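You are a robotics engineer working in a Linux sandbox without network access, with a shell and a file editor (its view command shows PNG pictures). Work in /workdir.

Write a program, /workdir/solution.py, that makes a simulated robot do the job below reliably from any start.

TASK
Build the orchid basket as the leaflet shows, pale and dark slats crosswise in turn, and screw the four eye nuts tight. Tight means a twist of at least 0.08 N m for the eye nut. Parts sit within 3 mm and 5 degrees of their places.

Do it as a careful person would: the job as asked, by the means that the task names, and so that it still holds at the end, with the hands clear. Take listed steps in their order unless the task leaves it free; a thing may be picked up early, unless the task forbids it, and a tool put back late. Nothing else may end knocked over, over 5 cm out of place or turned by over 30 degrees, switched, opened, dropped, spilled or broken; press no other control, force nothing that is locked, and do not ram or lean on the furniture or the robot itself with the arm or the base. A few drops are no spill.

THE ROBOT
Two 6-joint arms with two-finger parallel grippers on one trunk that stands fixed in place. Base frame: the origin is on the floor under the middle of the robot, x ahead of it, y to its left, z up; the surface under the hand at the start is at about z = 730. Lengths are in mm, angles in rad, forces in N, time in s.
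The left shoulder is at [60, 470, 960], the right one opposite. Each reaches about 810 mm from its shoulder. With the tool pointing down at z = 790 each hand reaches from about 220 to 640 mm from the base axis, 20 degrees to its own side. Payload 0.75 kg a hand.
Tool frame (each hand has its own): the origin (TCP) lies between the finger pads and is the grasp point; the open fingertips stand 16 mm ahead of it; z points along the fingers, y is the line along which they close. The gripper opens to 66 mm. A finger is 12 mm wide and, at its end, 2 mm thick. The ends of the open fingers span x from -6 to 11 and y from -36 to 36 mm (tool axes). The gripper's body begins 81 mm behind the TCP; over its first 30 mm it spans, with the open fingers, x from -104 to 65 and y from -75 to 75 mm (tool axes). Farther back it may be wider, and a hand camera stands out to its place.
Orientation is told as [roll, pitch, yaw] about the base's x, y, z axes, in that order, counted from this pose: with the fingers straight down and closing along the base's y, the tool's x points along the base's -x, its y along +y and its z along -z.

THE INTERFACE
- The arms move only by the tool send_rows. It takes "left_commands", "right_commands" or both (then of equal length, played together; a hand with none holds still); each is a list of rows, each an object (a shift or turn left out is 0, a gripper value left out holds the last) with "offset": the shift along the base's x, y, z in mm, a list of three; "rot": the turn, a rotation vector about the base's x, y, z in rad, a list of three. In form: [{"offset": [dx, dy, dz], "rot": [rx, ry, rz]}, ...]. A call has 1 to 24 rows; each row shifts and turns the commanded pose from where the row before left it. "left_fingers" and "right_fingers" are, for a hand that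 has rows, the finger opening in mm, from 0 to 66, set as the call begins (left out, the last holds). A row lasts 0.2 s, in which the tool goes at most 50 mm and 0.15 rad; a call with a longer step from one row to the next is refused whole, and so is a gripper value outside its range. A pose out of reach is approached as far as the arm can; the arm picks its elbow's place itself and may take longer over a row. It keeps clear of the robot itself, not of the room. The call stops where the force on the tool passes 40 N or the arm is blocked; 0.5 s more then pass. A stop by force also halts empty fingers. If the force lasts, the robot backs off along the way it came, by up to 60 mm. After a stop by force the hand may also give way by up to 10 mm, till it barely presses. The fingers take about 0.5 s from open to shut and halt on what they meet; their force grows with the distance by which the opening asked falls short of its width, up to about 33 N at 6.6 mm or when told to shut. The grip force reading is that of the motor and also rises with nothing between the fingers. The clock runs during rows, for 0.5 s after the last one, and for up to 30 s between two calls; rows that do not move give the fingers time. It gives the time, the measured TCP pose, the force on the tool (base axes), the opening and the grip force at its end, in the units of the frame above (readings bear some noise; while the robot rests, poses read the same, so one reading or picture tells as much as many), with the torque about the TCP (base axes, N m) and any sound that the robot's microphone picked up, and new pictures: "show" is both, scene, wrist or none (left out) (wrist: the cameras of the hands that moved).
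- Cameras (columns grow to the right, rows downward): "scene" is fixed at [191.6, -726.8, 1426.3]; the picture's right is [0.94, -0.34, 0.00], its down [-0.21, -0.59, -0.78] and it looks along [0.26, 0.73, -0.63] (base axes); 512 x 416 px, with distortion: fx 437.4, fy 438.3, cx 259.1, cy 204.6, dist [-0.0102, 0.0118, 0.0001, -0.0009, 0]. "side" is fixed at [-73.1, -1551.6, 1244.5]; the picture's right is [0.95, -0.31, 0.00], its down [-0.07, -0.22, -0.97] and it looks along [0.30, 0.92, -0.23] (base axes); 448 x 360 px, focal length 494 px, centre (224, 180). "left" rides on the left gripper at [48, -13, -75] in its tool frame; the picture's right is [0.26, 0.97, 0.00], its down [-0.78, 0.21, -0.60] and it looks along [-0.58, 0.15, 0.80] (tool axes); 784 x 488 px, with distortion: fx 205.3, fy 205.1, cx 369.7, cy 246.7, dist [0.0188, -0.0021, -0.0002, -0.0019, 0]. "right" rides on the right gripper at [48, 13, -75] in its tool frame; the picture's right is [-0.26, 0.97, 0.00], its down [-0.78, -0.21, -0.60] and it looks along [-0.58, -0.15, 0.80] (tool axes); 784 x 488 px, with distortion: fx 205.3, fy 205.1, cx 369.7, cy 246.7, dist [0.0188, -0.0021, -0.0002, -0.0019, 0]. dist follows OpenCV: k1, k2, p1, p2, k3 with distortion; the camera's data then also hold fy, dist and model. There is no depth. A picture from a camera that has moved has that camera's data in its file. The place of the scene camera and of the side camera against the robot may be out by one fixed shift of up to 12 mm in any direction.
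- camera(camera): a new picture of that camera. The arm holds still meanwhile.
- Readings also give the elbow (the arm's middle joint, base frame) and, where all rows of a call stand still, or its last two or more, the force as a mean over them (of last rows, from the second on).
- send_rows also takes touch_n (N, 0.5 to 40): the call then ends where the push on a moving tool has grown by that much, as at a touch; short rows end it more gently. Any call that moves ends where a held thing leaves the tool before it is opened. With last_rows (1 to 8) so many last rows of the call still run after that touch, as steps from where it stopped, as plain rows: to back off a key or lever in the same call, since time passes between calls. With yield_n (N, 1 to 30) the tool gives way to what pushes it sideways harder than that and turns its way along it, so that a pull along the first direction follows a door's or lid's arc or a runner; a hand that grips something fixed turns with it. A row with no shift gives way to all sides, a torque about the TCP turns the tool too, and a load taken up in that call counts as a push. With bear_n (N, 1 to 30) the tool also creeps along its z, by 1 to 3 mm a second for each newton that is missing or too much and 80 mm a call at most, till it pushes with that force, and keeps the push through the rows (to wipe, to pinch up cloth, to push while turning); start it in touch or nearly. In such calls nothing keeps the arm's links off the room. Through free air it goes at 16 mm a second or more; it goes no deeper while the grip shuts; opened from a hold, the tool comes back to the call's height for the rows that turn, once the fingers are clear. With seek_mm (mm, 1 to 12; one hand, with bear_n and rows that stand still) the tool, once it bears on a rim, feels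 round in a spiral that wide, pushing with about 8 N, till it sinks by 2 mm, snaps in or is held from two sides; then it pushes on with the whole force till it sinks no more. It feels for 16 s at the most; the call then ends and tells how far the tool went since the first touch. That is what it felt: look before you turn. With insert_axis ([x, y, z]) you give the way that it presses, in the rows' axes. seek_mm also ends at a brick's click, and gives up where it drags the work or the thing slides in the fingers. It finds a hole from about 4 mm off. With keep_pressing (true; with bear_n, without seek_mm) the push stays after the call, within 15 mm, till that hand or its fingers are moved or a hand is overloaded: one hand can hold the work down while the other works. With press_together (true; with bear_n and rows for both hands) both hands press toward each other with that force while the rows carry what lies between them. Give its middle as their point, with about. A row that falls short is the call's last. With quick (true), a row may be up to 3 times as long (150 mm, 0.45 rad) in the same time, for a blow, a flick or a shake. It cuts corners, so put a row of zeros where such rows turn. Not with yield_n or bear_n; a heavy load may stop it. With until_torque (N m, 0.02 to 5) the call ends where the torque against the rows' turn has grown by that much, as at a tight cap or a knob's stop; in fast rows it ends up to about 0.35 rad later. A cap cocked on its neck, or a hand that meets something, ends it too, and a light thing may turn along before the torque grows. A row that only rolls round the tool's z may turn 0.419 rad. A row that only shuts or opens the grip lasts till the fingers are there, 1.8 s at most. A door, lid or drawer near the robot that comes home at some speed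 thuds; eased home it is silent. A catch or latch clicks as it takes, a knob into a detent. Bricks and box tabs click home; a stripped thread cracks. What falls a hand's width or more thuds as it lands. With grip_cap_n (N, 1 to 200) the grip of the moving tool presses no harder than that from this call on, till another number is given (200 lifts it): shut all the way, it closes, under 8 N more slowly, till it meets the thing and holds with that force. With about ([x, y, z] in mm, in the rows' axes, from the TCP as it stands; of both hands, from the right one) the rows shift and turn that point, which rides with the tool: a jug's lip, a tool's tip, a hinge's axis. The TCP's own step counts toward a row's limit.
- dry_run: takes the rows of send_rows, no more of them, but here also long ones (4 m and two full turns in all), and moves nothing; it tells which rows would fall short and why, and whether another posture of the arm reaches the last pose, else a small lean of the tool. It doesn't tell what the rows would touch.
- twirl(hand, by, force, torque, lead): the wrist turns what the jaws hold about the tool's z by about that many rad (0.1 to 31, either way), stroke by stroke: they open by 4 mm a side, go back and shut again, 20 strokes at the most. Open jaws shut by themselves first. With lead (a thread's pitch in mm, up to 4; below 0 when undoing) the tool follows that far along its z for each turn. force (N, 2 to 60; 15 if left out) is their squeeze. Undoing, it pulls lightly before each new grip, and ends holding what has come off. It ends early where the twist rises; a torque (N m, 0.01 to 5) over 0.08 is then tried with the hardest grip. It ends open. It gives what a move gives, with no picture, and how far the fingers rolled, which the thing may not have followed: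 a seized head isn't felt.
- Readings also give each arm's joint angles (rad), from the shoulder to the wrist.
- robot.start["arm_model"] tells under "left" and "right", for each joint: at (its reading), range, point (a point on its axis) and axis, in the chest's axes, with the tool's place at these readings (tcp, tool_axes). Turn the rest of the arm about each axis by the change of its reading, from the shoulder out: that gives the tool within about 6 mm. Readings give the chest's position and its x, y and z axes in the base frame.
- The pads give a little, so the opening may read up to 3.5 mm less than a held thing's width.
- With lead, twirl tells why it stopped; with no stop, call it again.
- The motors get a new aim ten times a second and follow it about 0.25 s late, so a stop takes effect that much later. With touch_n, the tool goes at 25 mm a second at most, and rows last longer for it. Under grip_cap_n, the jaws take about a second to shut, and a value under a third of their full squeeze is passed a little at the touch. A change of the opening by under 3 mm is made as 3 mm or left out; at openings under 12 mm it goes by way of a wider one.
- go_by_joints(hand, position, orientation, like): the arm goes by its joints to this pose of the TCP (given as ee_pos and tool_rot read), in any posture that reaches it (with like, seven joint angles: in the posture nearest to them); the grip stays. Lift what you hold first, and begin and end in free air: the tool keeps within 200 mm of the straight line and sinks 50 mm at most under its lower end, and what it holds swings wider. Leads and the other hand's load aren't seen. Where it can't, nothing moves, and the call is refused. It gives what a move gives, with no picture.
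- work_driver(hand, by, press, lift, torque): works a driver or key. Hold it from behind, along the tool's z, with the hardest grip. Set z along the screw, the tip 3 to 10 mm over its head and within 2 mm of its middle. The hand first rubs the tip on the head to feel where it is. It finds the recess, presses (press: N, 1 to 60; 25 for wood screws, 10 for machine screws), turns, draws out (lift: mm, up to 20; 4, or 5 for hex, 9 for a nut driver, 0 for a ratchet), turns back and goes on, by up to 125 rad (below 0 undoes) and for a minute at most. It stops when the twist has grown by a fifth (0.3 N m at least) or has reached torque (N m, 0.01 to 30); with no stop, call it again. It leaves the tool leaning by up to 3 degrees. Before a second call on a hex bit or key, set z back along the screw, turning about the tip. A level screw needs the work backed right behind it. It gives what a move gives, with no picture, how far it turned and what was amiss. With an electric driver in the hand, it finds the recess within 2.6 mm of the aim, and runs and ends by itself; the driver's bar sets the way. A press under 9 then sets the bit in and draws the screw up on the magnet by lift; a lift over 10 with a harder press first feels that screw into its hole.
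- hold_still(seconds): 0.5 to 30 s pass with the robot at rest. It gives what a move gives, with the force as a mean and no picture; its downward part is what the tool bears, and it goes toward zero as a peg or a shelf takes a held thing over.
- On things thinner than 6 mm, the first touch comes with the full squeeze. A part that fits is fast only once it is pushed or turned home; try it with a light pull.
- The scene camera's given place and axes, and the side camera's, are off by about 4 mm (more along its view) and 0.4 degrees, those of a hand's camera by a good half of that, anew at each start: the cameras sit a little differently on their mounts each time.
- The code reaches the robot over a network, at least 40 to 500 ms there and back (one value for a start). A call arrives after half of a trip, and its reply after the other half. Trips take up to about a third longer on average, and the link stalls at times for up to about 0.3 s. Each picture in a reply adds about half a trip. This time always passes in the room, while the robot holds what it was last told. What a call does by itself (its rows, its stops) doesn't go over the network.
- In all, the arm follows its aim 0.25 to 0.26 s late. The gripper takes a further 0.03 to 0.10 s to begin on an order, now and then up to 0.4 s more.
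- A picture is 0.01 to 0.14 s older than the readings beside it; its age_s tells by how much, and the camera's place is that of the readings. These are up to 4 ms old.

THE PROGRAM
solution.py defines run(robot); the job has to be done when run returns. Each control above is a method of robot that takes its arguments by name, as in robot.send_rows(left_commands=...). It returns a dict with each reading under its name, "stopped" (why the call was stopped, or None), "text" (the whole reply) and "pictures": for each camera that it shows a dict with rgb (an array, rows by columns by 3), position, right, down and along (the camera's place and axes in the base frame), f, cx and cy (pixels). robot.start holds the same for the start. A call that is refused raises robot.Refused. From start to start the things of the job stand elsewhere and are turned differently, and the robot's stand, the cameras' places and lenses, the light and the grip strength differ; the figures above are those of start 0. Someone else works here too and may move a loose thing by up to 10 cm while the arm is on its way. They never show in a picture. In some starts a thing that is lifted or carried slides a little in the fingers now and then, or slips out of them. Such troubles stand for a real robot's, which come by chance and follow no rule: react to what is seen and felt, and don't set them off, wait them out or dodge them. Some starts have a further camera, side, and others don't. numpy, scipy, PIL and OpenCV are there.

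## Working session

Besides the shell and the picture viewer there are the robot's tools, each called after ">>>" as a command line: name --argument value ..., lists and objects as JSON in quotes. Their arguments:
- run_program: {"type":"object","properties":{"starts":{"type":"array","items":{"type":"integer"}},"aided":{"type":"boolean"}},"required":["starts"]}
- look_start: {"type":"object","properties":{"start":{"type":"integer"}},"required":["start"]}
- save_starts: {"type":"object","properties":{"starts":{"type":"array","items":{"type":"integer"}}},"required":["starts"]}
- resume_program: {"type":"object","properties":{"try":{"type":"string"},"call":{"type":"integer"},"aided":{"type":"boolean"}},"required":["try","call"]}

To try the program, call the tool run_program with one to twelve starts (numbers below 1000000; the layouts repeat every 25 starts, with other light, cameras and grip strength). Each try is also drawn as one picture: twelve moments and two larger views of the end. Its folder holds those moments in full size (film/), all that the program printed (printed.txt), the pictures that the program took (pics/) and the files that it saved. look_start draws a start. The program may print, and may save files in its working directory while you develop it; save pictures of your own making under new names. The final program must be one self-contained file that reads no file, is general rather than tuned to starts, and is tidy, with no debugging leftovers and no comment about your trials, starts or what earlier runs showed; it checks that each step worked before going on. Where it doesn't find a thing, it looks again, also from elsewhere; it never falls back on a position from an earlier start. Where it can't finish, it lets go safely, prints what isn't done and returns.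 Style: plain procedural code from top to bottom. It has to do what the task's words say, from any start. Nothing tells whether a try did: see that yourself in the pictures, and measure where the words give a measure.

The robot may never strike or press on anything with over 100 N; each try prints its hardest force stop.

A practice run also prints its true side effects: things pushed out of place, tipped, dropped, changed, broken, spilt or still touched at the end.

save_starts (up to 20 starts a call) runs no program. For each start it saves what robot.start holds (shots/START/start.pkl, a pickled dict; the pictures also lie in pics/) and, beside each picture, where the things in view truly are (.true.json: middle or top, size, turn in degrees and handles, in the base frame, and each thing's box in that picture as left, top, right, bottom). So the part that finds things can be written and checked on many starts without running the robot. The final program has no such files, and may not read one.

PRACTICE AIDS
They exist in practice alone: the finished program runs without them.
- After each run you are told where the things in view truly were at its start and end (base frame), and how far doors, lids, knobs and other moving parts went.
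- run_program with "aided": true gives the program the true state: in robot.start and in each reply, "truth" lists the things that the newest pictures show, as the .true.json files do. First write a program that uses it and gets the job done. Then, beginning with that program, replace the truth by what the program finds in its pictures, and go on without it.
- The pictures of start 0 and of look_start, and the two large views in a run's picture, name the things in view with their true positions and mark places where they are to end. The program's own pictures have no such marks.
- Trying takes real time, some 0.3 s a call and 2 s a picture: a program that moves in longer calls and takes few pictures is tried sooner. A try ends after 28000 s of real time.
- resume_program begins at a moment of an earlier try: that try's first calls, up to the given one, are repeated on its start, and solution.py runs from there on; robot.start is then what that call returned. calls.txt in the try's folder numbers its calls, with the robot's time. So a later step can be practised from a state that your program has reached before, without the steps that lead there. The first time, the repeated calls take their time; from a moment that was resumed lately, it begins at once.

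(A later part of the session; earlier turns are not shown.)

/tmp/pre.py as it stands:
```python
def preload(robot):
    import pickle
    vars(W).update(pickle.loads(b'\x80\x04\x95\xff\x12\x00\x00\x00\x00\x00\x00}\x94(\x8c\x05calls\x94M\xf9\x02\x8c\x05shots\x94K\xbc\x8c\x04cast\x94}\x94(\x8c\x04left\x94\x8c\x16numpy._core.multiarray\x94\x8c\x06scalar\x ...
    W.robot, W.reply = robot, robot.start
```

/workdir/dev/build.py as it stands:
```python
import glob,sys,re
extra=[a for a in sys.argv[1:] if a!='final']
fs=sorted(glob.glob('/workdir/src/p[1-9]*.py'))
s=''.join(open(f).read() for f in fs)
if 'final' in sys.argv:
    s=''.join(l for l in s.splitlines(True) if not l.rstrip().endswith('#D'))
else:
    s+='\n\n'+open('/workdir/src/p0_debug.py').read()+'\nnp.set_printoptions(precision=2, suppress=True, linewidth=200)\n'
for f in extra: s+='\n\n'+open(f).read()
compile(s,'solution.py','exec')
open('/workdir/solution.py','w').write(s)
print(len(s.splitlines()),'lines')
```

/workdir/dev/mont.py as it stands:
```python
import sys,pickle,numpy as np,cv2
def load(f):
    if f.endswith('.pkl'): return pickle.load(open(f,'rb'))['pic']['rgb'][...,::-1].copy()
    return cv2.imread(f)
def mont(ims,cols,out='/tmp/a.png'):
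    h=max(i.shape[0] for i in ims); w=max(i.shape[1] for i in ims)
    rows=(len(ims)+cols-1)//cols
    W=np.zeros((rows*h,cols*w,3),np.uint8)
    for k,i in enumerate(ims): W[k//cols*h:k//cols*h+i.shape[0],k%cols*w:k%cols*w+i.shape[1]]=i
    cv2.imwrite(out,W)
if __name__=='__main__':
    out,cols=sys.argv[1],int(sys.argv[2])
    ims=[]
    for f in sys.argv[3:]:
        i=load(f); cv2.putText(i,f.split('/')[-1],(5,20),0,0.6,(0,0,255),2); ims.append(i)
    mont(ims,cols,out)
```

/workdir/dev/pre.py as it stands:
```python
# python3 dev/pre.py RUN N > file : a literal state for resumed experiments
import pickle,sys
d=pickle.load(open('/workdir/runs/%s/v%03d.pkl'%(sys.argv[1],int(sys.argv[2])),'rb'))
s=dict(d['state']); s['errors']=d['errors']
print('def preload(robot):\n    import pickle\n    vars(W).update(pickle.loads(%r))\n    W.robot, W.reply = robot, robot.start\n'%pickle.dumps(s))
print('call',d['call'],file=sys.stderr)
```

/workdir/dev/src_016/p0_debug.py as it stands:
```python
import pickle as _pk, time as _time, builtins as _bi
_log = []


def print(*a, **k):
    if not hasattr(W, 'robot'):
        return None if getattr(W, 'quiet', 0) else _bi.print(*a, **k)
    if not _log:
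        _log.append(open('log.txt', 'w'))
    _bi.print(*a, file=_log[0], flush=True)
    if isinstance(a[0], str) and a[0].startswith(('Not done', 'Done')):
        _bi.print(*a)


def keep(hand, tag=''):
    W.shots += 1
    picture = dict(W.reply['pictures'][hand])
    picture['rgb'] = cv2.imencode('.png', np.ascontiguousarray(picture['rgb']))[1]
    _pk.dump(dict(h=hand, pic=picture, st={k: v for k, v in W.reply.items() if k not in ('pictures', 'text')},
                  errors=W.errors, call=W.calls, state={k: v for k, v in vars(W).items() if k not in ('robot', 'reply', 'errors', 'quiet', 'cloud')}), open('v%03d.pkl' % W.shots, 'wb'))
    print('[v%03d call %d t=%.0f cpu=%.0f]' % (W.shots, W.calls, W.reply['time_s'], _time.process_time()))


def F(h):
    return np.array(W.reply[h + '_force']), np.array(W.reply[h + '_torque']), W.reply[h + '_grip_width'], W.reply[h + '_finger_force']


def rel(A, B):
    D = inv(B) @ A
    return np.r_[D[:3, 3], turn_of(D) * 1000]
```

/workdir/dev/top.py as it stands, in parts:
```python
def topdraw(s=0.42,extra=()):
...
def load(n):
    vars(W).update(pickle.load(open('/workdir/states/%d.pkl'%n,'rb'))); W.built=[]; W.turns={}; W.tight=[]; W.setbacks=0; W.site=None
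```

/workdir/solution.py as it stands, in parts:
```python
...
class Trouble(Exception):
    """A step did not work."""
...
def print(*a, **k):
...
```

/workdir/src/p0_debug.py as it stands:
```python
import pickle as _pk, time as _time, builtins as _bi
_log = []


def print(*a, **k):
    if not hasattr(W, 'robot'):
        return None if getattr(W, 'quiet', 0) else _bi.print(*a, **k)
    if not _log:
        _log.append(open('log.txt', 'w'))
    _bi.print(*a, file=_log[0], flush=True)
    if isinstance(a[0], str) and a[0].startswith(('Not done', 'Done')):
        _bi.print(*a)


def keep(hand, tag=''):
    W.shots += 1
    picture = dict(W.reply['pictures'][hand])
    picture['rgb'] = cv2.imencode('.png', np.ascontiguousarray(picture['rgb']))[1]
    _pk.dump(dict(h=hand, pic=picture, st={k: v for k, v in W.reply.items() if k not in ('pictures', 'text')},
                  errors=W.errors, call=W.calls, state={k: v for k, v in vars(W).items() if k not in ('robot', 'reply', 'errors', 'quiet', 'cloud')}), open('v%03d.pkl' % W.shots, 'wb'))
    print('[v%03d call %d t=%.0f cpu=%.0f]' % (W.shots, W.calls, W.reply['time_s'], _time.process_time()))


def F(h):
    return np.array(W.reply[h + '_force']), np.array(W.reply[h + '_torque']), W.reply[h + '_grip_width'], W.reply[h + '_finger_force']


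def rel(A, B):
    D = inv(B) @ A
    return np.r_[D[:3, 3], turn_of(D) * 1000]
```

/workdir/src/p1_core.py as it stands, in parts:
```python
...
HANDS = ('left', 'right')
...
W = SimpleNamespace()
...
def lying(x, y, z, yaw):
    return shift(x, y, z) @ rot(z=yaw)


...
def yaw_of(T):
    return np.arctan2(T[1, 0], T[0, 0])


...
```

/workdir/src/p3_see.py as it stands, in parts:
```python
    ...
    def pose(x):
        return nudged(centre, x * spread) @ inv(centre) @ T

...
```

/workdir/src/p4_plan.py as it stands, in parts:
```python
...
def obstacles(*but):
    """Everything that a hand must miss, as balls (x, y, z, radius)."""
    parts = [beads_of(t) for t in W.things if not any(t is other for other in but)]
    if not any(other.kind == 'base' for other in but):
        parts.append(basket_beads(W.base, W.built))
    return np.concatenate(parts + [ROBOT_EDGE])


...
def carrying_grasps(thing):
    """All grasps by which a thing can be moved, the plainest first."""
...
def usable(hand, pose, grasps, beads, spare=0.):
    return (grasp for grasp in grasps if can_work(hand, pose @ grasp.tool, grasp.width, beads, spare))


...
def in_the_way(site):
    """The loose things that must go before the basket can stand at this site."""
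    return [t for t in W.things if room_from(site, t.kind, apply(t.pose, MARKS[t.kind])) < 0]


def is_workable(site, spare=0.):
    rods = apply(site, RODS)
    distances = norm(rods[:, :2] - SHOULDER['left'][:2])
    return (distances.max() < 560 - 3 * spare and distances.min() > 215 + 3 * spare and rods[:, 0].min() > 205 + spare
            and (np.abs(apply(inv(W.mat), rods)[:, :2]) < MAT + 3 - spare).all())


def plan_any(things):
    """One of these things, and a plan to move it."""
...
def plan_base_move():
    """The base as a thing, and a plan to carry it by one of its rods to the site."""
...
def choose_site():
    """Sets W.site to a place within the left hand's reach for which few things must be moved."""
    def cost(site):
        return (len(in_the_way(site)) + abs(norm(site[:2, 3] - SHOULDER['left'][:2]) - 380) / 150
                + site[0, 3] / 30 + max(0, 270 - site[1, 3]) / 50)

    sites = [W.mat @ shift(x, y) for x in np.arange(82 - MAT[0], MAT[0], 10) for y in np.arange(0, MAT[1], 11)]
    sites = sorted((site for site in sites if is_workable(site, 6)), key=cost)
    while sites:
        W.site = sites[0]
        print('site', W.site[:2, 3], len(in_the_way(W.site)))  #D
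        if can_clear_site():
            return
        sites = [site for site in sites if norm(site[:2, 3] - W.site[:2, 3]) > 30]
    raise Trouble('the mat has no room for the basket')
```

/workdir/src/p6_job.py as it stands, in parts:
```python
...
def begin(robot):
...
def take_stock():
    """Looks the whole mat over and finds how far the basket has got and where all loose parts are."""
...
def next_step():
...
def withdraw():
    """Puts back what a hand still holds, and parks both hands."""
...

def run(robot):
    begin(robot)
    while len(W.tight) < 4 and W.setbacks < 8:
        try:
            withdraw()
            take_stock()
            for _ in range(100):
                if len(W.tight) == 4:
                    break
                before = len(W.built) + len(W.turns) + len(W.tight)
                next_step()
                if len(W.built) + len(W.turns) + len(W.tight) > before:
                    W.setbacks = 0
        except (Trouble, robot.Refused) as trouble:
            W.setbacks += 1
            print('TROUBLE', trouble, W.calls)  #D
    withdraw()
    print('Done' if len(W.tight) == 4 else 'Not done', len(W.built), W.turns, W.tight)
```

```bash
cd /workdir; export OMP_NUM_THREADS=1; cat dev/top.py; cat > /tmp/t.py <<'E'
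exec(open('/workdir/dev/env.py').read()); exec(open('/workdir/dev/top.py').read())
load(4); W.held=None
choose_site()
cv2.imwrite('/tmp/a.png',topdraw(1.0))
P=print
P(W.mat[:3,3],yaw_of(W.mat))
for t in W.things:
    g=carrying_grasps(t); b=obstacles(t)
    P(t.kind,t.pose[:2,3],[(h,len(list(usable(h,t.pose,g,b)))) for h in HANDS])
E
python3 /tmp/t.py
```

```text
def topdraw(s=0.42,extra=()):
    im=np.full((int(600*s),int(1120*s),3),235,np.uint8)
    f=lambda p:np.c_[(620-np.atleast_2d(p)[:,1])*s,(740-np.atleast_2d(p)[:,0])*s].round().astype(np.int32)
    sq=np.array([[-1,-1,0],[1,-1,0],[1,1,0],[-1,1,0]])
    def box(b,c):
        cv2.fillPoly(im,[f(apply(b.pose,sq*b.half))],c)
    box(block('m',W.mat,np.r_[MAT,0]),(200,190,160))
    col={'pale':(130,200,240),'dark':(40,50,110)}
    for b in basket()+loose_slats(): box(b,col[b.kind])
    if getattr(W,'site',None) is not None: cv2.polylines(im,[f(apply(W.site,sq*90))],True,(0,0,255))
    for t in W.things:
        if t.kind=='nut':
            for p in f(apply(t.pose,nut_beads()[:,:3])): cv2.circle(im,tuple(map(int,p)),1,(0,0,255) if standing(t.pose) else (0,140,0),-1)
    for h in HANDS: cv2.circle(im,tuple(map(int,f(SHOULDER[h])[0])),int(578*s),(120,120,120),1)
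    cv2.line(im,(0,int(560*s)),(2000,int(560*s)),(0,0,0),1)
    return im
def load(n):
    vars(W).update(pickle.load(open('/workdir/states/%d.pkl'%n,'rb'))); W.built=[]; W.turns={}; W.tight=[]; W.setbacks=0; W.site=None
site [292.34 193.51] 4
plan work pale [257.03  27.94] [263.   414.87]
plan work dark [421.83 259.39] [489.11 256.15]
plan work dark [421.43 215.36] [489.43 214.83]
site [291.95 160.51] 4
plan work pale [257.03  27.94] [263.   414.87]
plan work dark [421.83 259.39] [489.11 256.15]
plan work dark [421.43 215.36] [489.43 214.83]
site [291.29 105.51] 3
plan work pale [257.03  27.94] [285.56 294.59]
plan work pale [248.06 179.84] [263.   414.87]
plan work dark [421.43 215.36] [464.68 220.44]
[355.36  27.74 739.  ] -0.011999999999999846
pale [ 417.38 -249.94] [('left', 0), ('right', 378)]
pale [ 416.81 -293.71] [('left', 0), ('right', 329)]
pale [423.22 435.87] [('left', 274), ('right', 0)]
pale [ 416.61 -337.78] [('left', 0), ('right', 300)]
pale [ 418.13 -162.75] [('left', 0), ('right', 243)]
pale [257.03  27.94] [('left', 38), ('right', 34)]
pale [422.45 347.66] [('left', 289), ('right', 0)]
pale [422.76 391.57] [('left', 289), ('right', 0)]
pale [ 381.01 -198.86] [('left', 0), ('right', 261)]
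pale [248.06 179.84] [('left', 160), ('right', 0)]
dark [421.83 259.39] [('left', 331), ('right', 0)]
dark [480.23 306.05] [('left', 227), ('right', 0)]
dark [421.43 215.36] [('left', 371), ('right', 0)]
dark [ 415.86 -381.45] [('left', 0), ('right', 325)]
dark [219.32 -91.54] [('left', 0), ('right', 27)]
dark [ 418.5  -118.48] [('left', 0), ('right', 275)]
nut [ 234.55 -327.84] [('left', 0), ('right', 26)]
nut [ 270.28 -122.1 ] [('left', 2), ('right', 30)]
nut [283.39 336.77] [('left', 77), ('right', 0)]
nut [445.61 182.32] [('left', 54), ('right', 0)]
```

View /tmp/a.png

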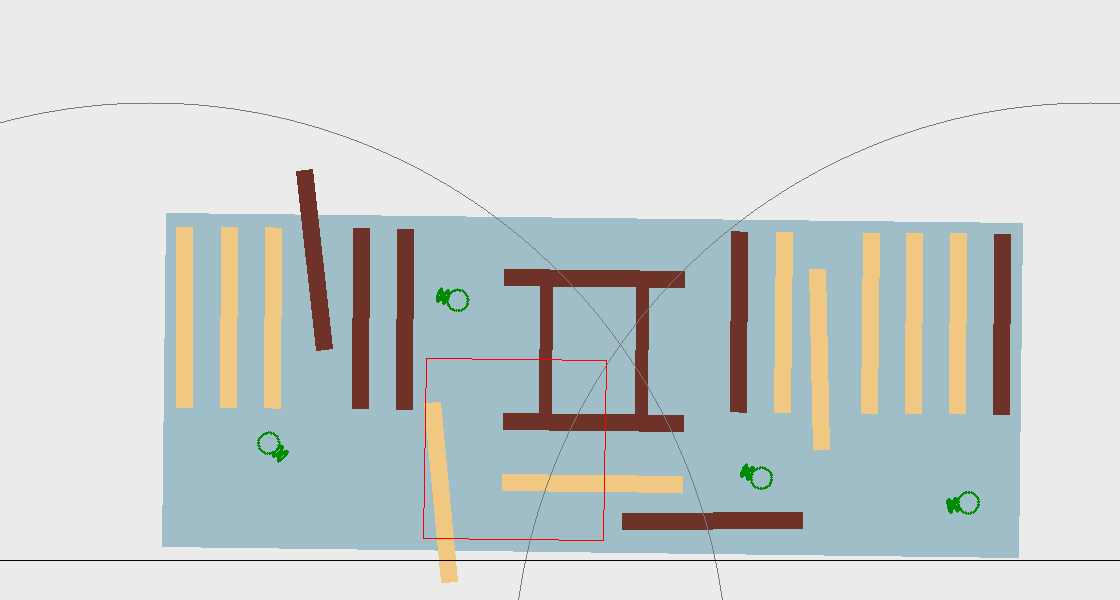

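```bash
cd /workdir; export OMP_NUM_THREADS=1; cat > /tmp/t.py <<'E'
exec(open('/workdir/dev/env.py').read()); exec(open('/workdir/dev/top.py').read())
import builtins; P=builtins.print; W.quiet=1
ims=[]
for xy in ((292,193),(292,230),(330,250),(340,300),(400,300),(380,370),(430,370),(430,230)):
    load(4); W.held=None
    W.site=lying(*xy,739,yaw_of(W.mat)); n0=len(in_the_way(W.site))
    for _ in range(n0):
        move = plan_any(in_the_way(W.site))
        if not move: break
        move[0].pose = move[1][2]
    P(xy,is_workable(W.site,6),n0,'left',[(t.kind,t.pose[:2,3]) for t in in_the_way(W.site)],bool(plan_base_move()))
    ims.append(topdraw(0.42))
cv2.imwrite('/tmp/a.png',np.vstack([np.hstack(ims[i:i+4]) for i in (0,4)]))
E
python3 /tmp/t.py
```

```text
(292, 193) True 4 left [('pale', array([248.06, 179.84]))] True
(292, 230) False 6 left [] True
(330, 250) True 8 left [('pale', array([248.06, 179.84])), ('dark', array([421.83, 259.39])), ('dark', array([480.23, 306.05])), ('dark', array([421.43, 215.36]))] True
(340, 300) False 9 left [('pale', array([422.45, 347.66])), ('pale', array([422.76, 391.57])), ('pale', array([248.06, 179.84])), ('dark', array([421.83, 259.39])), ('dark', array([480.23, 306.05])), ('dark', array([421.43, 215.36])), ('nut', array([445.61, 182.32]))] True
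(400, 300) True 8 left [('pale', array([423.22, 435.87])), ('pale', array([422.45, 347.66])), ('pale', array([422.76, 391.57])), ('dark', array([421.83, 259.39])), ('dark', array([480.23, 306.05])), ('dark', array([421.43, 215.36]))] True
(380, 370) True 6 left [('pale', array([423.22, 435.87])), ('pale', array([422.45, 347.66])), ('pale', array([422.76, 391.57])), ('dark', array([421.83, 259.39])), ('dark', array([480.23, 306.05]))] True
(430, 370) True 6 left [('pale', array([422.76, 391.57])), ('dark', array([421.83, 259.39])), ('dark', array([480.23, 306.05]))] True
(430, 230) True 7 left [('dark', array([421.83, 259.39])), ('dark', array([480.23, 306.05])), ('dark', array([421.43, 215.36]))] True
```

View /tmp/a.png

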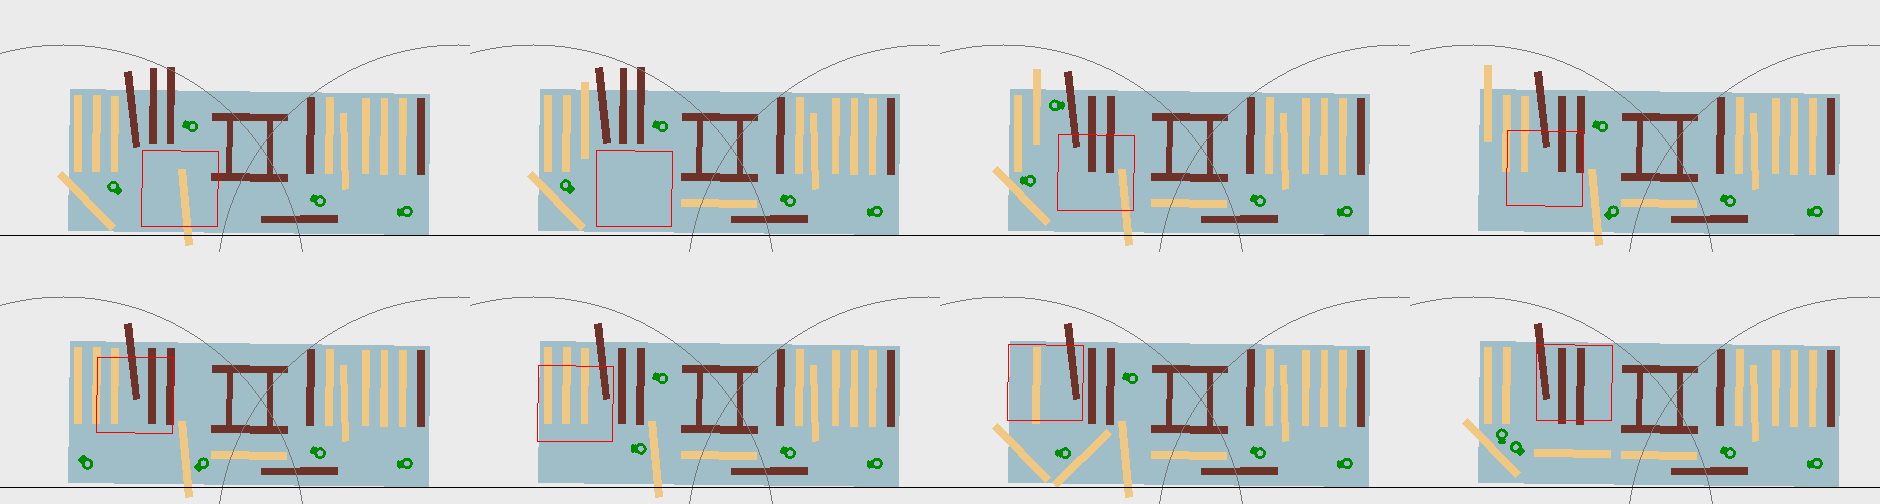

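```bash
cd /workdir; python3 - <<'E'
def sub(f,a,b):
    s=open(f).read(); assert s.count(a)==1,(f,a,s.count(a)); open(f,'w').write(s.replace(a,b))
f='src/p4_plan.py'
sub(f,"distances.min() > 215 + 3 * spare and rods[:, 0].min() > 205 + spare","distances.min() > 200 + 3 * spare and rods[:, 0].min() > 205 + spare\n            and site[1, 3] > 130 + 5 * spare")
sub(f,"W.site[:2, 3]) > 30]","W.site[:2, 3]) > 20]")
f='src/p6_job.py'
s=open(f).read()
a=s.index("def run(robot):")
s=s[:a]+'''def progress():
    return len(W.built) + len(W.turns) + len(W.tight)


def run(robot):
    begin(robot)
    best = 0
    while len(W.tight) < 4 and W.setbacks < 8:
        try:
            withdraw()
            take_stock()
            idle = 0
            while len(W.tight) < 4:
                next_step()
                idle += 1
                if progress() > best:
                    best, idle, W.setbacks = progress(), 0, 0
                if idle > 12:
                    raise Trouble('the parts cannot be brought within reach')
        except (Trouble, robot.Refused) as trouble:
            W.setbacks += 1
            print('TROUBLE', trouble, W.calls)  #D
    withdraw()
    print('Done' if len(W.tight) == 4 else 'Not done', len(W.built), W.turns, W.tight)
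'''
open(f,'w').write(s)
E
export OMP_NUM_THREADS=1; (timeout 560 python3 dev/dry.py 4 0 1 2 3 5 6 7 8 9 10 11 12 > /tmp/d1.txt 2>&1 &  timeout 560 python3 dev/dry.py 13 14 15 16 17 18 19 20 21 22 23 24 > /tmp/d2.txt 2>&1; wait); cut -c1-60 /tmp/d1.txt /tmp/d2.txt; head -2 /tmp/d1.txt; python3 dev/build.py; python3 -m pyflakes solution.py 2>/dev/null
```

```text
4 44 20s 5s Lp Lp Ld Ld Ld Ln Lb Lp* Lp* Lp* Lp* Ld* Ld* Lp 
0 40 15s 1s Lp Lp Lp Ld Ln Lb Lp* Lp* Lp* Lp* Ld* Ld* Lp* Rp
1 41 13s 1s Lp Lp Lp Ld Ln Lb Lp* Lp* Lp* Lp* Ld* Ld* Lp Lp*
2 41 16s 2s Lp Lp Lp Ld Ln Lb Lp* Lp* Lp* Lp* Ld* Ld* Lp* Rp
3 40 16s 1s Lp Lp Ld Ld Ln Lb Lp* Lp* Lp* Lp* Ld* Ld* Lp* Rp
5 42 16s 1s Lp Lp Lp Ld Ln Lb Lp* Lp* Lp* Lp* Ld* Ld* Lp* Rp
6 41 12s 1s Lp Ld Ld Ld Ln Ln Lb Lp* Lp* Lp* Lp* Ld* Ld* Lp*
7 40 12s 1s Lp Ld Ld Ld Ln Lb Lp* Lp* Lp* Lp* Ld* Ld* Lp* Lp
8 40 15s 1s Lp Lp Lp Ld Lb Lp* Lp* Lp* Lp* Ld* Ld* Lp* Rp Lp
9 40 17s 2s Ld Ld Ld Rn+0.6 Lp Lb Lp* Lp* Lp* Lp* Ld* Ld* Lp
10 40 18s 2s Lp Lp Lp Ld Ld Ln Lb Lp* Lp* Lp* Lp* Ld* Ld* Lp
11 39 12s 1s Lp Lp Lp Ld Ln Lb Lp* Lp* Lp* Lp* Ld* Ld* Lp* R
12 41 11s 1s Lp Ld Ld Ld Lb Lp* Lp* Lp* Lp* Ld* Ld* Lp* Lp-0
13 43 17s 1s Lp Ld Ld Ld Ln Lb Lp* Lp* Lp* Lp* Ld* Ld* Lp* R
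14 39 17s 3s Lp Lp Ld Ln Ld Lb Lp* Lp* Lp* Lp* Ld* Ld* Lp* L
15 40 14s 1s Lp Lp Lp Ld Ln Lb Lp* Lp* Lp* Lp* Ld* Ld* Lp* R
16 38 11s 1s Lp Lp Ld Lb Lp* Lp* Lp* Lp* Ld* Ld* Lp* Lp-0.3 
17 41 14s 1s Lp Ld Ld Ld Rn+0.6 Rn+0.6 Lb Lp* Lp* Lp* Lp* Ld
18 42 13s 1s Lp Ld Ld Ld Ln Ln Lb Lp* Lp* Lp* Lp* Ld* Ld* Lp
19 40 15s 1s Lp Ld Ld Ld Lb Lp* Lp* Lp* Lp* Ld* Ld* Lp* Rp L
20 41 15s 2s Lp Lp Lp Ld Ln Lb Lp* Lp* Lp* Lp* Ld* Ld* Lp* R
21 41 17s 1s Lp Lp Lp Ld Ln Lb Lp* Lp* Lp* Lp* Ld* Ld* Lp* R
22 41 18s 5s Lp Lp Lp Ld Ln Ln Lb Lp* Lp* Lp* Lp* Ld* Ld* Lp
23 41 16s 1s Lp Lp Lp Ld Lb Lp* Lp* Lp* Lp* Ld* Ld* Lp* Rp L
24 41 14s 1s Lp Lp Ld Ld Ln Lb Lp* Lp* Lp* Lp* Ld* Ld* Lp* R
4 44 20s 5s Lp Lp Ld Ld Ld Ln Lb Lp* Lp* Lp* Lp* Ld* Ld* Lp Lp* Rp Lp* Ld* Ld Ld* Rp Lp* Rp Lp* Ld-0.3 Ld* Rd Ld* Rp Lp* Rp Lp* Ln-0.7 Ln Ln-0.3 Ln-0.7 Ln Rn Ln+0.8 Ln Rn+0.3 Ln+0.8 Ln
0 40 15s 1s Lp Lp Lp Ld Ln Lb Lp* Lp* Lp* Lp* Ld* Ld* Lp* Rp Lp* Ld* Ld* Rp Lp* Rp Lp* Ld-0.6 Ld* Rd Ld* Rp Lp* Rp Lp* Ln-0.7 Ln Ln-0.7 Ln Ln-0.3 Ln-0.7 Ln Rn Ln+0.8 Ln
1643 lines
```

```bash
cd /workdir; cat > dev/e8.py <<'E'
def run(robot):
    preload(robot)
    W.turns, W.tight, W.setbacks, W.idle_twists, W.calibrated = {}, [], 0, [0.04], True
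    try:
        r = robot.camera(camera='left'); print(r.keys(), r['text'][:300])
        next_step(); next_step()
        withdraw(); take_stock()
    except Trouble as t:
        print('TROUBLE', t)
E
python3 dev/build.py /tmp/pre.py dev/e8.py
```

```text
1661 lines
```

>>> resume_program --try "016_start8" --call 761

```text
start 8: the program ran to its end; ended at 2030 s after 181 calls; force stops 0; side effects: basket nut on the floor; picture: runs/019_start8/film.png
truly, at the start (base frame, mm): basket base middle [490.0, 30.0, 798.0], turned -90.0 degrees; pale slat middle [543.0, 157.0, 746.0], turned -172.0 degrees; pale slat middle [520.0, -203.0, 746.0], turned 0.0 degrees; pale slat middle [520.0, 351.0, 746.0], turned 0.0 degrees; pale slat middle [360.0, -28.0, 746.0], turned -84.0 degrees; dark slat middle [520.0, -115.0, 746.0], turned 0.0 degrees; dark slat middle [520.0, 307.0, 746.0], turned 0.0 degrees; pale slat middle [520.0, -159.0, 746.0], turned 0.0 degrees; pale slat middle [520.0, 395.0, 746.0], turned 0.0 degrees; dark slat middle [313.0, 30.0, 746.0], turned -90.0 degrees; dark slat middle [520.0, 263.0, 746.0], turned 0.0 degrees; pale slat middle [520.0, -291.0, 746.0], turned 0.0 degrees; pale slat middle [520.0, 439.0, 746.0], turned 0.0 degrees; dark slat middle [520.0, 219.0, 746.0], turned 0.0 degrees; dark slat middle [520.0, -379.0, 746.0], turned 0.0 degrees; pale slat middle [520.0, -247.0, 746.0], turned 0.0 degrees
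truly, at the end (base frame, mm): basket base middle [390.0, 194.0, 800.0], turned -76.0 degrees; pale slat middle [384.0, 217.0, 761.0], turned -166.0 degrees; pale slat middle [406.0, 125.0, 818.0], turned 14.0 degrees; pale slat middle [407.0, 123.0, 763.0], turned 14.0 degrees; pale slat middle [395.0, 170.0, 762.0], turned 14.0 degrees; dark slat middle [459.0, 212.0, 831.0], turned -76.0 degrees; dark slat middle [319.0, 177.0, 804.0], turned -76.0 degrees; pale slat middle [372.0, 264.0, 789.0], turned 14.0 degrees; pale slat middle [372.0, 263.0, 761.0], turned 14.0 degrees; dark slat middle [459.0, 211.0, 775.0], turned -76.0 degrees; dark slat middle [459.0, 212.0, 803.0], turned 104.0 degrees; pale slat middle [406.0, 125.0, 846.0], turned 14.0 degrees; pale slat middle [406.0, 124.0, 791.0], turned 14.0 degrees; dark slat middle [320.0, 176.0, 776.0], turned -76.0 degrees; dark slat middle [319.0, 177.0, 832.0], turned -76.0 degrees; pale slat middle [372.0, 265.0, 817.0], turned 14.0 degrees
```

```bash
cd /workdir; grep -v "settle\|^\[v\|^  go" runs/019_start8/log.txt | cut -c1-330; cat runs/019_start8/printed.txt | tail
```

```text
dict_keys(['stopped', 'text', 'taken', 'pictures']) taken
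== pick left nut [549.98 183.94 739.  ] lean 0.0 [ 0.  0. 31.]
sight nut [549.87 183.36 739.02] [-0.16 -0.56  0.02 -5.88  1.26  5.36] 0.87
sight nut [550.28 183.52 739.05] [ 0.43  0.12  0.03  1.37 -0.56  2.75] 0.89
closed [-0.25  0.03  0.29] [ 0.09 -0.25  0.3   3.17  3.56 -1.05] (array([-3.6,  3.4,  6.3]), array([-0.02,  0.19,  0.  ]), 5.6, 20.8)
== start nut 0
held nut [ -0.82  -0.04   1.23  22.77  12.87 -39.15] 0.91 (array([ 6.1, -4.1, -3.8]), array([-0.23, -0.17, -0.02]), 5.6, 21.3)
sight base [392.61 184.99 740.45] [ 0.82 -0.14  0.35 -1.86 -6.59 -2.77] 0.75
lag 0.037064288080841834 [ 5.8 -4.2 10.5]
held nut [ -0.04  -0.2    1.36  24.25 -13.89 -14.47] 0.91 (array([ 5.8, -4.2, 10.5]), array([0.13, 0.35, 0.02]), 5.6, 21.2)
sight base [392.73 184.9  739.84] [-0.11 -0.09 -0.61  0.83  2.02 -0.95] 0.73
nut gap [ 0.67 -1.13 -2.31] [-0.03  0.    1.  ]
 turn 5.3 z -3.98 (array([ 0.3, -0.4,  5.8]), array([ 0.09, -0.05,  0.04]), 5.6, 20.8) True
== tighten 0
sight base [393.38 184.7  739.67] [-0.36 -0.57 -0.18 -0.74 -3.06  0.07] 0.77
nut on 0 [ 0.27 -0.07 -3.61] [-0.01  0.    1.  ] 2.93 0.87 turned 5.3
stroke 0 [ 0.51  0.58 48.43] -0.48
 turn 8.47 z -3.54 (array([ 5.3, -4.2,  9.9]), array([0.16, 0.38, 0.07]), 5.6, 20.9) True
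stroke 1 [-1.21  0.16 -6.01] -0.43
 turn 11.6 z -3.84 (array([-2.6,  1.2,  5.5]), array([-0.04, -0.22,  0.03]), 5.6, 21.2) True
stroke 2 [-1.53  0.35 -3.71] -0.44
 turn 14.73 z -4.84 (array([-3.7,  3.7,  2. ]), array([-0.02, -0.21, -0.01]), 5.6, 21.0) True
stroke 3 [-1.04  0.36 -3.33] -0.43
 turn 17.86 z -5.13 (array([-6.4,  7.5,  1.2]), array([-0.21, -0.42,  0.  ]), 5.6, 21.0) True
sight base [393.26 185.09 739.51] [ 0.4   0.01 -0.16 -0.04 -1.29  5.31] 0.72
nut on 0 [-0.65 -0.16 -3.95] [-0.    0.01  1.  ] 2.93 0.88 turned 17.9
stroke 4 [-1.2  -0.54 -2.78] -0.48
 turn 21.03 z -6.95 (array([-10.2,   9.2,   1.3]), array([-0.2 , -0.39,  0.02]), 5.6, 20.9) True
stroke 5 [-1.6   0.66 -4.48] -0.44
 turn 24.15 z -6.76 (array([ 1.7, -1.7,  6.6]), array([ 0.05, -0.13,  0.02]), 5.6, 21.0) True
stroke 6 [-1.1   0.25 -3.56] -0.44
 turn 27.29 z -6.76 (array([-5.3,  5.2,  2.7]), array([-0.17, -0.36,  0.  ]), 5.6, 21.0) True
stroke 7 [-1.52  0.35 -3.78] -0.44
 turn 30.41 z -6.68 (array([-3.7,  3.5,  5.1]), array([-0.17, -0.35,  0.  ]), 5.6, 21.2) True
sight base [393.53 186.32 740.54] [ 1.12 -0.58  1.03 -1.14  2.17  2.05] 0.66
nut on 0 [-0.67 -0.39 -5.93] [-0.  0.  1.] 2.95 0.88 turned 30.4
stroke 8 [-1.49 -0.99 -6.24] -0.5
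 turn 33.6 z -7.76 (array([-1.5,  2.3,  4.7]), array([-0.14, -0.32,  0.  ]), 5.6, 21.4) True
stroke 9 [-1.29 -0.6  -3.22] -0.44
 turn 33.94 z -7.85 (array([ 2.4, -1.4,  6. ]), array([0.1 , 0.32, 0.07]), 5.6, 20.7) True
 turn 34.29 z -7.85 (array([1.3, 0.5, 6.7]), array([0.16, 0.08, 0.05]), 5.6, 21.0) True
 turn 34.64 z -7.96 (array([-2.3,  2.6,  4. ]), array([-0.01, -0.24, -0.02]), 5.6, 20.4) True
 turn 34.99 z -7.95 (array([-0.8,  2. ,  3.8]), array([ 0.05, -0.08,  0.02]), 5.6, 20.8) True
 turn 35.33 z -7.95 (array([-0.7,  1.5,  4.1]), array([ 0.1 , -0.09,  0.  ]), 5.6, 21.4) True
 turn 35.69 z -7.95 (array([-5.6,  5.4,  1.2]), array([ 0.09, -0.22,  0.03]), 5.6, 21.8) True
 turn 36.04 z -7.92 (array([-5.2,  4.7,  2.7]), array([ 0.05, -0.26,  0.01]), 5.6, 21.2) True
 turn 36.39 z -8.02 (array([-6.4,  5. ,  1.7]), array([-0.03, -0.26, -0.01]), 5.6, 20.5) True
 turn 36.74 z -8.02 (array([-2. ,  2.8,  4. ]), array([-0.03, -0.23,  0.04]), 5.6, 20.3) True
sight base [393.89 187.34 739.65] [ 0.89 -0.62 -0.89  2.22 -2.    1.21] 0.62
nut on 0 [-0.83 -0.45 -6.09] [-0.  0.  1.] 2.95 0.88 turned 36.7
stroke 10 [-1.64 -0.96 -2.65] -0.49
 turn 37.07 z -7.21 (array([ 4.3, -3.5,  9.2]), array([0.25, 0.49, 0.07]), 5.6, 20.9) True
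 turn 37.43 z -7.24 (array([-4.9,  3.8,  4.3]), array([-0.02, -0.2 ,  0.03]), 5.6, 20.9) True
 turn 37.78 z -7.54 (array([-8.3,  6.5,  3.8]), array([ 0.04, -0.21,  0.01]), 5.6, 20.8) True
 turn 38.13 z -7.54 (array([-5.8,  4.8,  3.1]), array([ 0.02, -0.25,  0.06]), 5.6, 20.7) True
 turn 38.48 z -7.64 (array([-4.5,  2.7,  4.9]), array([ 0.15, -0.15,  0.05]), 5.6, 20.9) True
 turn 38.83 z -7.63 (array([-4.7,  4.8,  4.1]), array([ 0.12, -0.18,  0.07]), 5.6, 20.5) True
 turn 39.18 z -7.61 (array([-7.3,  5.9,  2.9]), array([-0.07, -0.36,  0.05]), 5.6, 20.7) True
 turn 39.52 z -7.7 (array([-0.5, -0.8,  6.2]), array([ 0.13, -0.13,  0.07]), 5.6, 21.1) True
 turn 39.88 z -7.71 (array([-1.6,  2. ,  4.3]), array([-0.05, -0.28,  0.05]), 5.6, 21.0) True
sight base [394.28 187.68 739.56] [ 0.23 -0.46 -0.09  0.07  0.02  5.62] 0.61
nut on 0 [-0.77 -0.51 -6.19] [-0.  0.  1.] 2.99 0.88 turned 39.9
stroke 11 [-0.39 -0.63 -3.34] -0.53
 turn 40.22 z -8.55 (array([ 2.6, -1.9,  5.5]), array([0.19, 0.14, 0.01]), 5.6, 21.8) True
 turn 40.57 z -8.84 (array([ 5.4, -4.2,  7.7]), array([0.31, 0.24, 0.06]), 5.6, 20.8) True
 turn 40.92 z -8.83 (array([-5.1,  5.6,  4. ]), array([ 0.13, -0.09,  0.04]), 5.6, 21.3) True
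 turn 41.27 z -8.72 (array([-1.2,  1.1,  3.3]), array([0.26, 0.04, 0.01]), 5.6, 21.1) True
 turn 41.62 z -8.84 (array([-10.6,   6.9,   0.8]), array([-0.03, -0.25,  0.03]), 5.6, 21.4) True
 turn 41.97 z -9.02 (array([0.2, 0. , 8.2]), array([-0.02, -0.04,  0.07]), 5.6, 20.9) True
 turn 42.32 z -8.92 (array([-9.8,  6. ,  2.6]), array([-0.01, -0.24,  0.04]), 5.6, 21.1) True
 turn 42.67 z -8.92 (array([-5.6,  4.8,  3.9]), array([-0.02, -0.23,  0.04]), 5.6, 20.9) True
 turn 43.02 z -8.93 (array([-3.9,  3. ,  4.7]), array([ 0.08, -0.09,  0.06]), 5.6, 21.0) True
 turn 43.11 z -9.04 (array([-0.3,  0.4,  7.1]), array([-0.02,  0.12,  0.09]), 5.6, 21.0) True
sight base [393.61 187.9  740.37] [ 0.38  0.59  0.8  -2.89  1.41  4.02] 0.55
nut on 0 [-0.57  0.18 -6.49] [-0.    0.01  1.  ] 2.95 0.87 turned 43.1
stroke 12 [ 0.15 -0.38 -6.55] -0.48
 turn 43.45 z -9.45 (array([-11.1,   8.6,   0.7]), array([-0.17, -0.39,  0.05]), 5.6, 21.2) True
 turn 43.8 z -9.86 (array([ 8.7, -6.7,  8.1]), array([0.21, 0.38, 0.14]), 5.6, 21.1) True
 turn 44.14 z -9.97 (array([ 9. , -5.9,  8.4]), array([0.16, 0.31, 0.11]), 5.6, 21.5) True
 turn 44.5 z -9.44 (array([-5.6,  4.1,  1.5]), array([ 0.02, -0.15,  0.07]), 5.6, 20.9) True
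 turn 44.85 z -9.44 (array([-11.2,   8.1,   0.9]), array([-0.06, -0.2 ,  0.06]), 5.6, 21.1) True
 turn 45.2 z -10.34 (array([ 1.2, -1.4,  4.6]), array([ 0.12, -0.09,  0.06]), 5.6, 20.4) True
 turn 45.55 z -10.13 (array([ 4.5, -2.6,  5.4]), array([0.  , 0.35, 0.19]), 5.6, 20.7) True
 turn 45.69 z -10.22 (array([ 2. , -0.7,  3.8]), array([0.01, 0.11, 0.12]), 5.6, 21.2) True
 turn 46.04 z -10.46 (array([ 7.6, -5.4,  7.5]), array([-0.05,  0.27,  0.19]), 5.6, 21.0) True
 turn 46.19 z -10.25 (array([-6.5,  4.7,  1.9]), array([-0.12, -0.23,  0.16]), 5.6, 20.6) True
sight base [389.99 190.93 740.84] [  3.9    2.67   0.5    2.69  -0.36 -37.91] 0.65
nut on 0 [ 0.96  0.34 -5.09] [0.   0.01 1.  ] 3.05 0.83 turned 46.2
basket [np.float64(0.75), np.float64(0.39), np.float64(0.14)]
rod 1 0.0
rod 2 0.0
rod 3 0.0
nut [310. 134. 747.] [0. 0. 1.] 0.0 0.38401502
nut [410. 120. 747.] [0. 0. 1.] 0.0 0.3454527
nut [541.74  99.95 738.68] [-0.01  0.01  1.  ] 0.22 0.12217024
```

```bash
cd /workdir; ls; ls src dev runs; wc -l src/*; cat dev/build.py
```

```text
dev
pics
plotlay.py
runs
shots
show_truth.py
solution.py
src
start0
states
dev:
build.py
calfit.py
dry.py
e1.py
e2.py
e3.py
e4.py
e5.py
e6.py
e7.py
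e8.py
env.py
ex.py
ins.py
lib0.py
mont.py
plot.py
pre.py
s9.py
show.py
src_016
state.py
top.py
vis0.py

runs:
003_start0
004_start0
005_start2
005_start27
006_start4
007_start4
008_start0
008_start20
008_start3
008_start9
009_start0
010_start9
011_start9
012_start9
013_start9
014_start1
014_start10
014_start11
014_start12
014_start13
014_start14
014_start2
014_start4
014_start5
014_start6
014_start7
014_start8
015_start15
015_start16
015_start17
015_start18
015_start19
015_start21
015_start22
015_start23
015_start24
016_start0
016_start6
016_start8
017_start8
018_start8
019_start8

src:
p0_debug.py
p1_core.py
p1b_move.py
p2_cal.py
p3_see.py
p4_plan.py
p5_act.py
p6_job.py
   30 src/p0_debug.py
  119 src/p1_core.py
  139 src/p1b_move.py
  140 src/p2_cal.py
  377 src/p3_see.py
  288 src/p4_plan.py
  406 src/p5_act.py
  140 src/p6_job.py
 1639 total
import glob,sys,re
extra=[a for a in sys.argv[1:] if a!='final']
fs=sorted(glob.glob('/workdir/src/p[1-9]*.py'))
s=''.join(open(f).read() for f in fs)
if 'final' in sys.argv:
    s=''.join(l for l in s.splitlines(True) if not l.rstrip().endswith('#D'))
else:
    s+='\n\n'+open('/workdir/src/p0_debug.py').read()+'\nnp.set_printoptions(precision=2, suppress=True, linewidth=200)\n'
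for f in extra: s+='\n\n'+open(f).read()
compile(s,'solution.py','exec')
open('/workdir/solution.py','w').write(s)
print(len(s.splitlines()),'lines')
```

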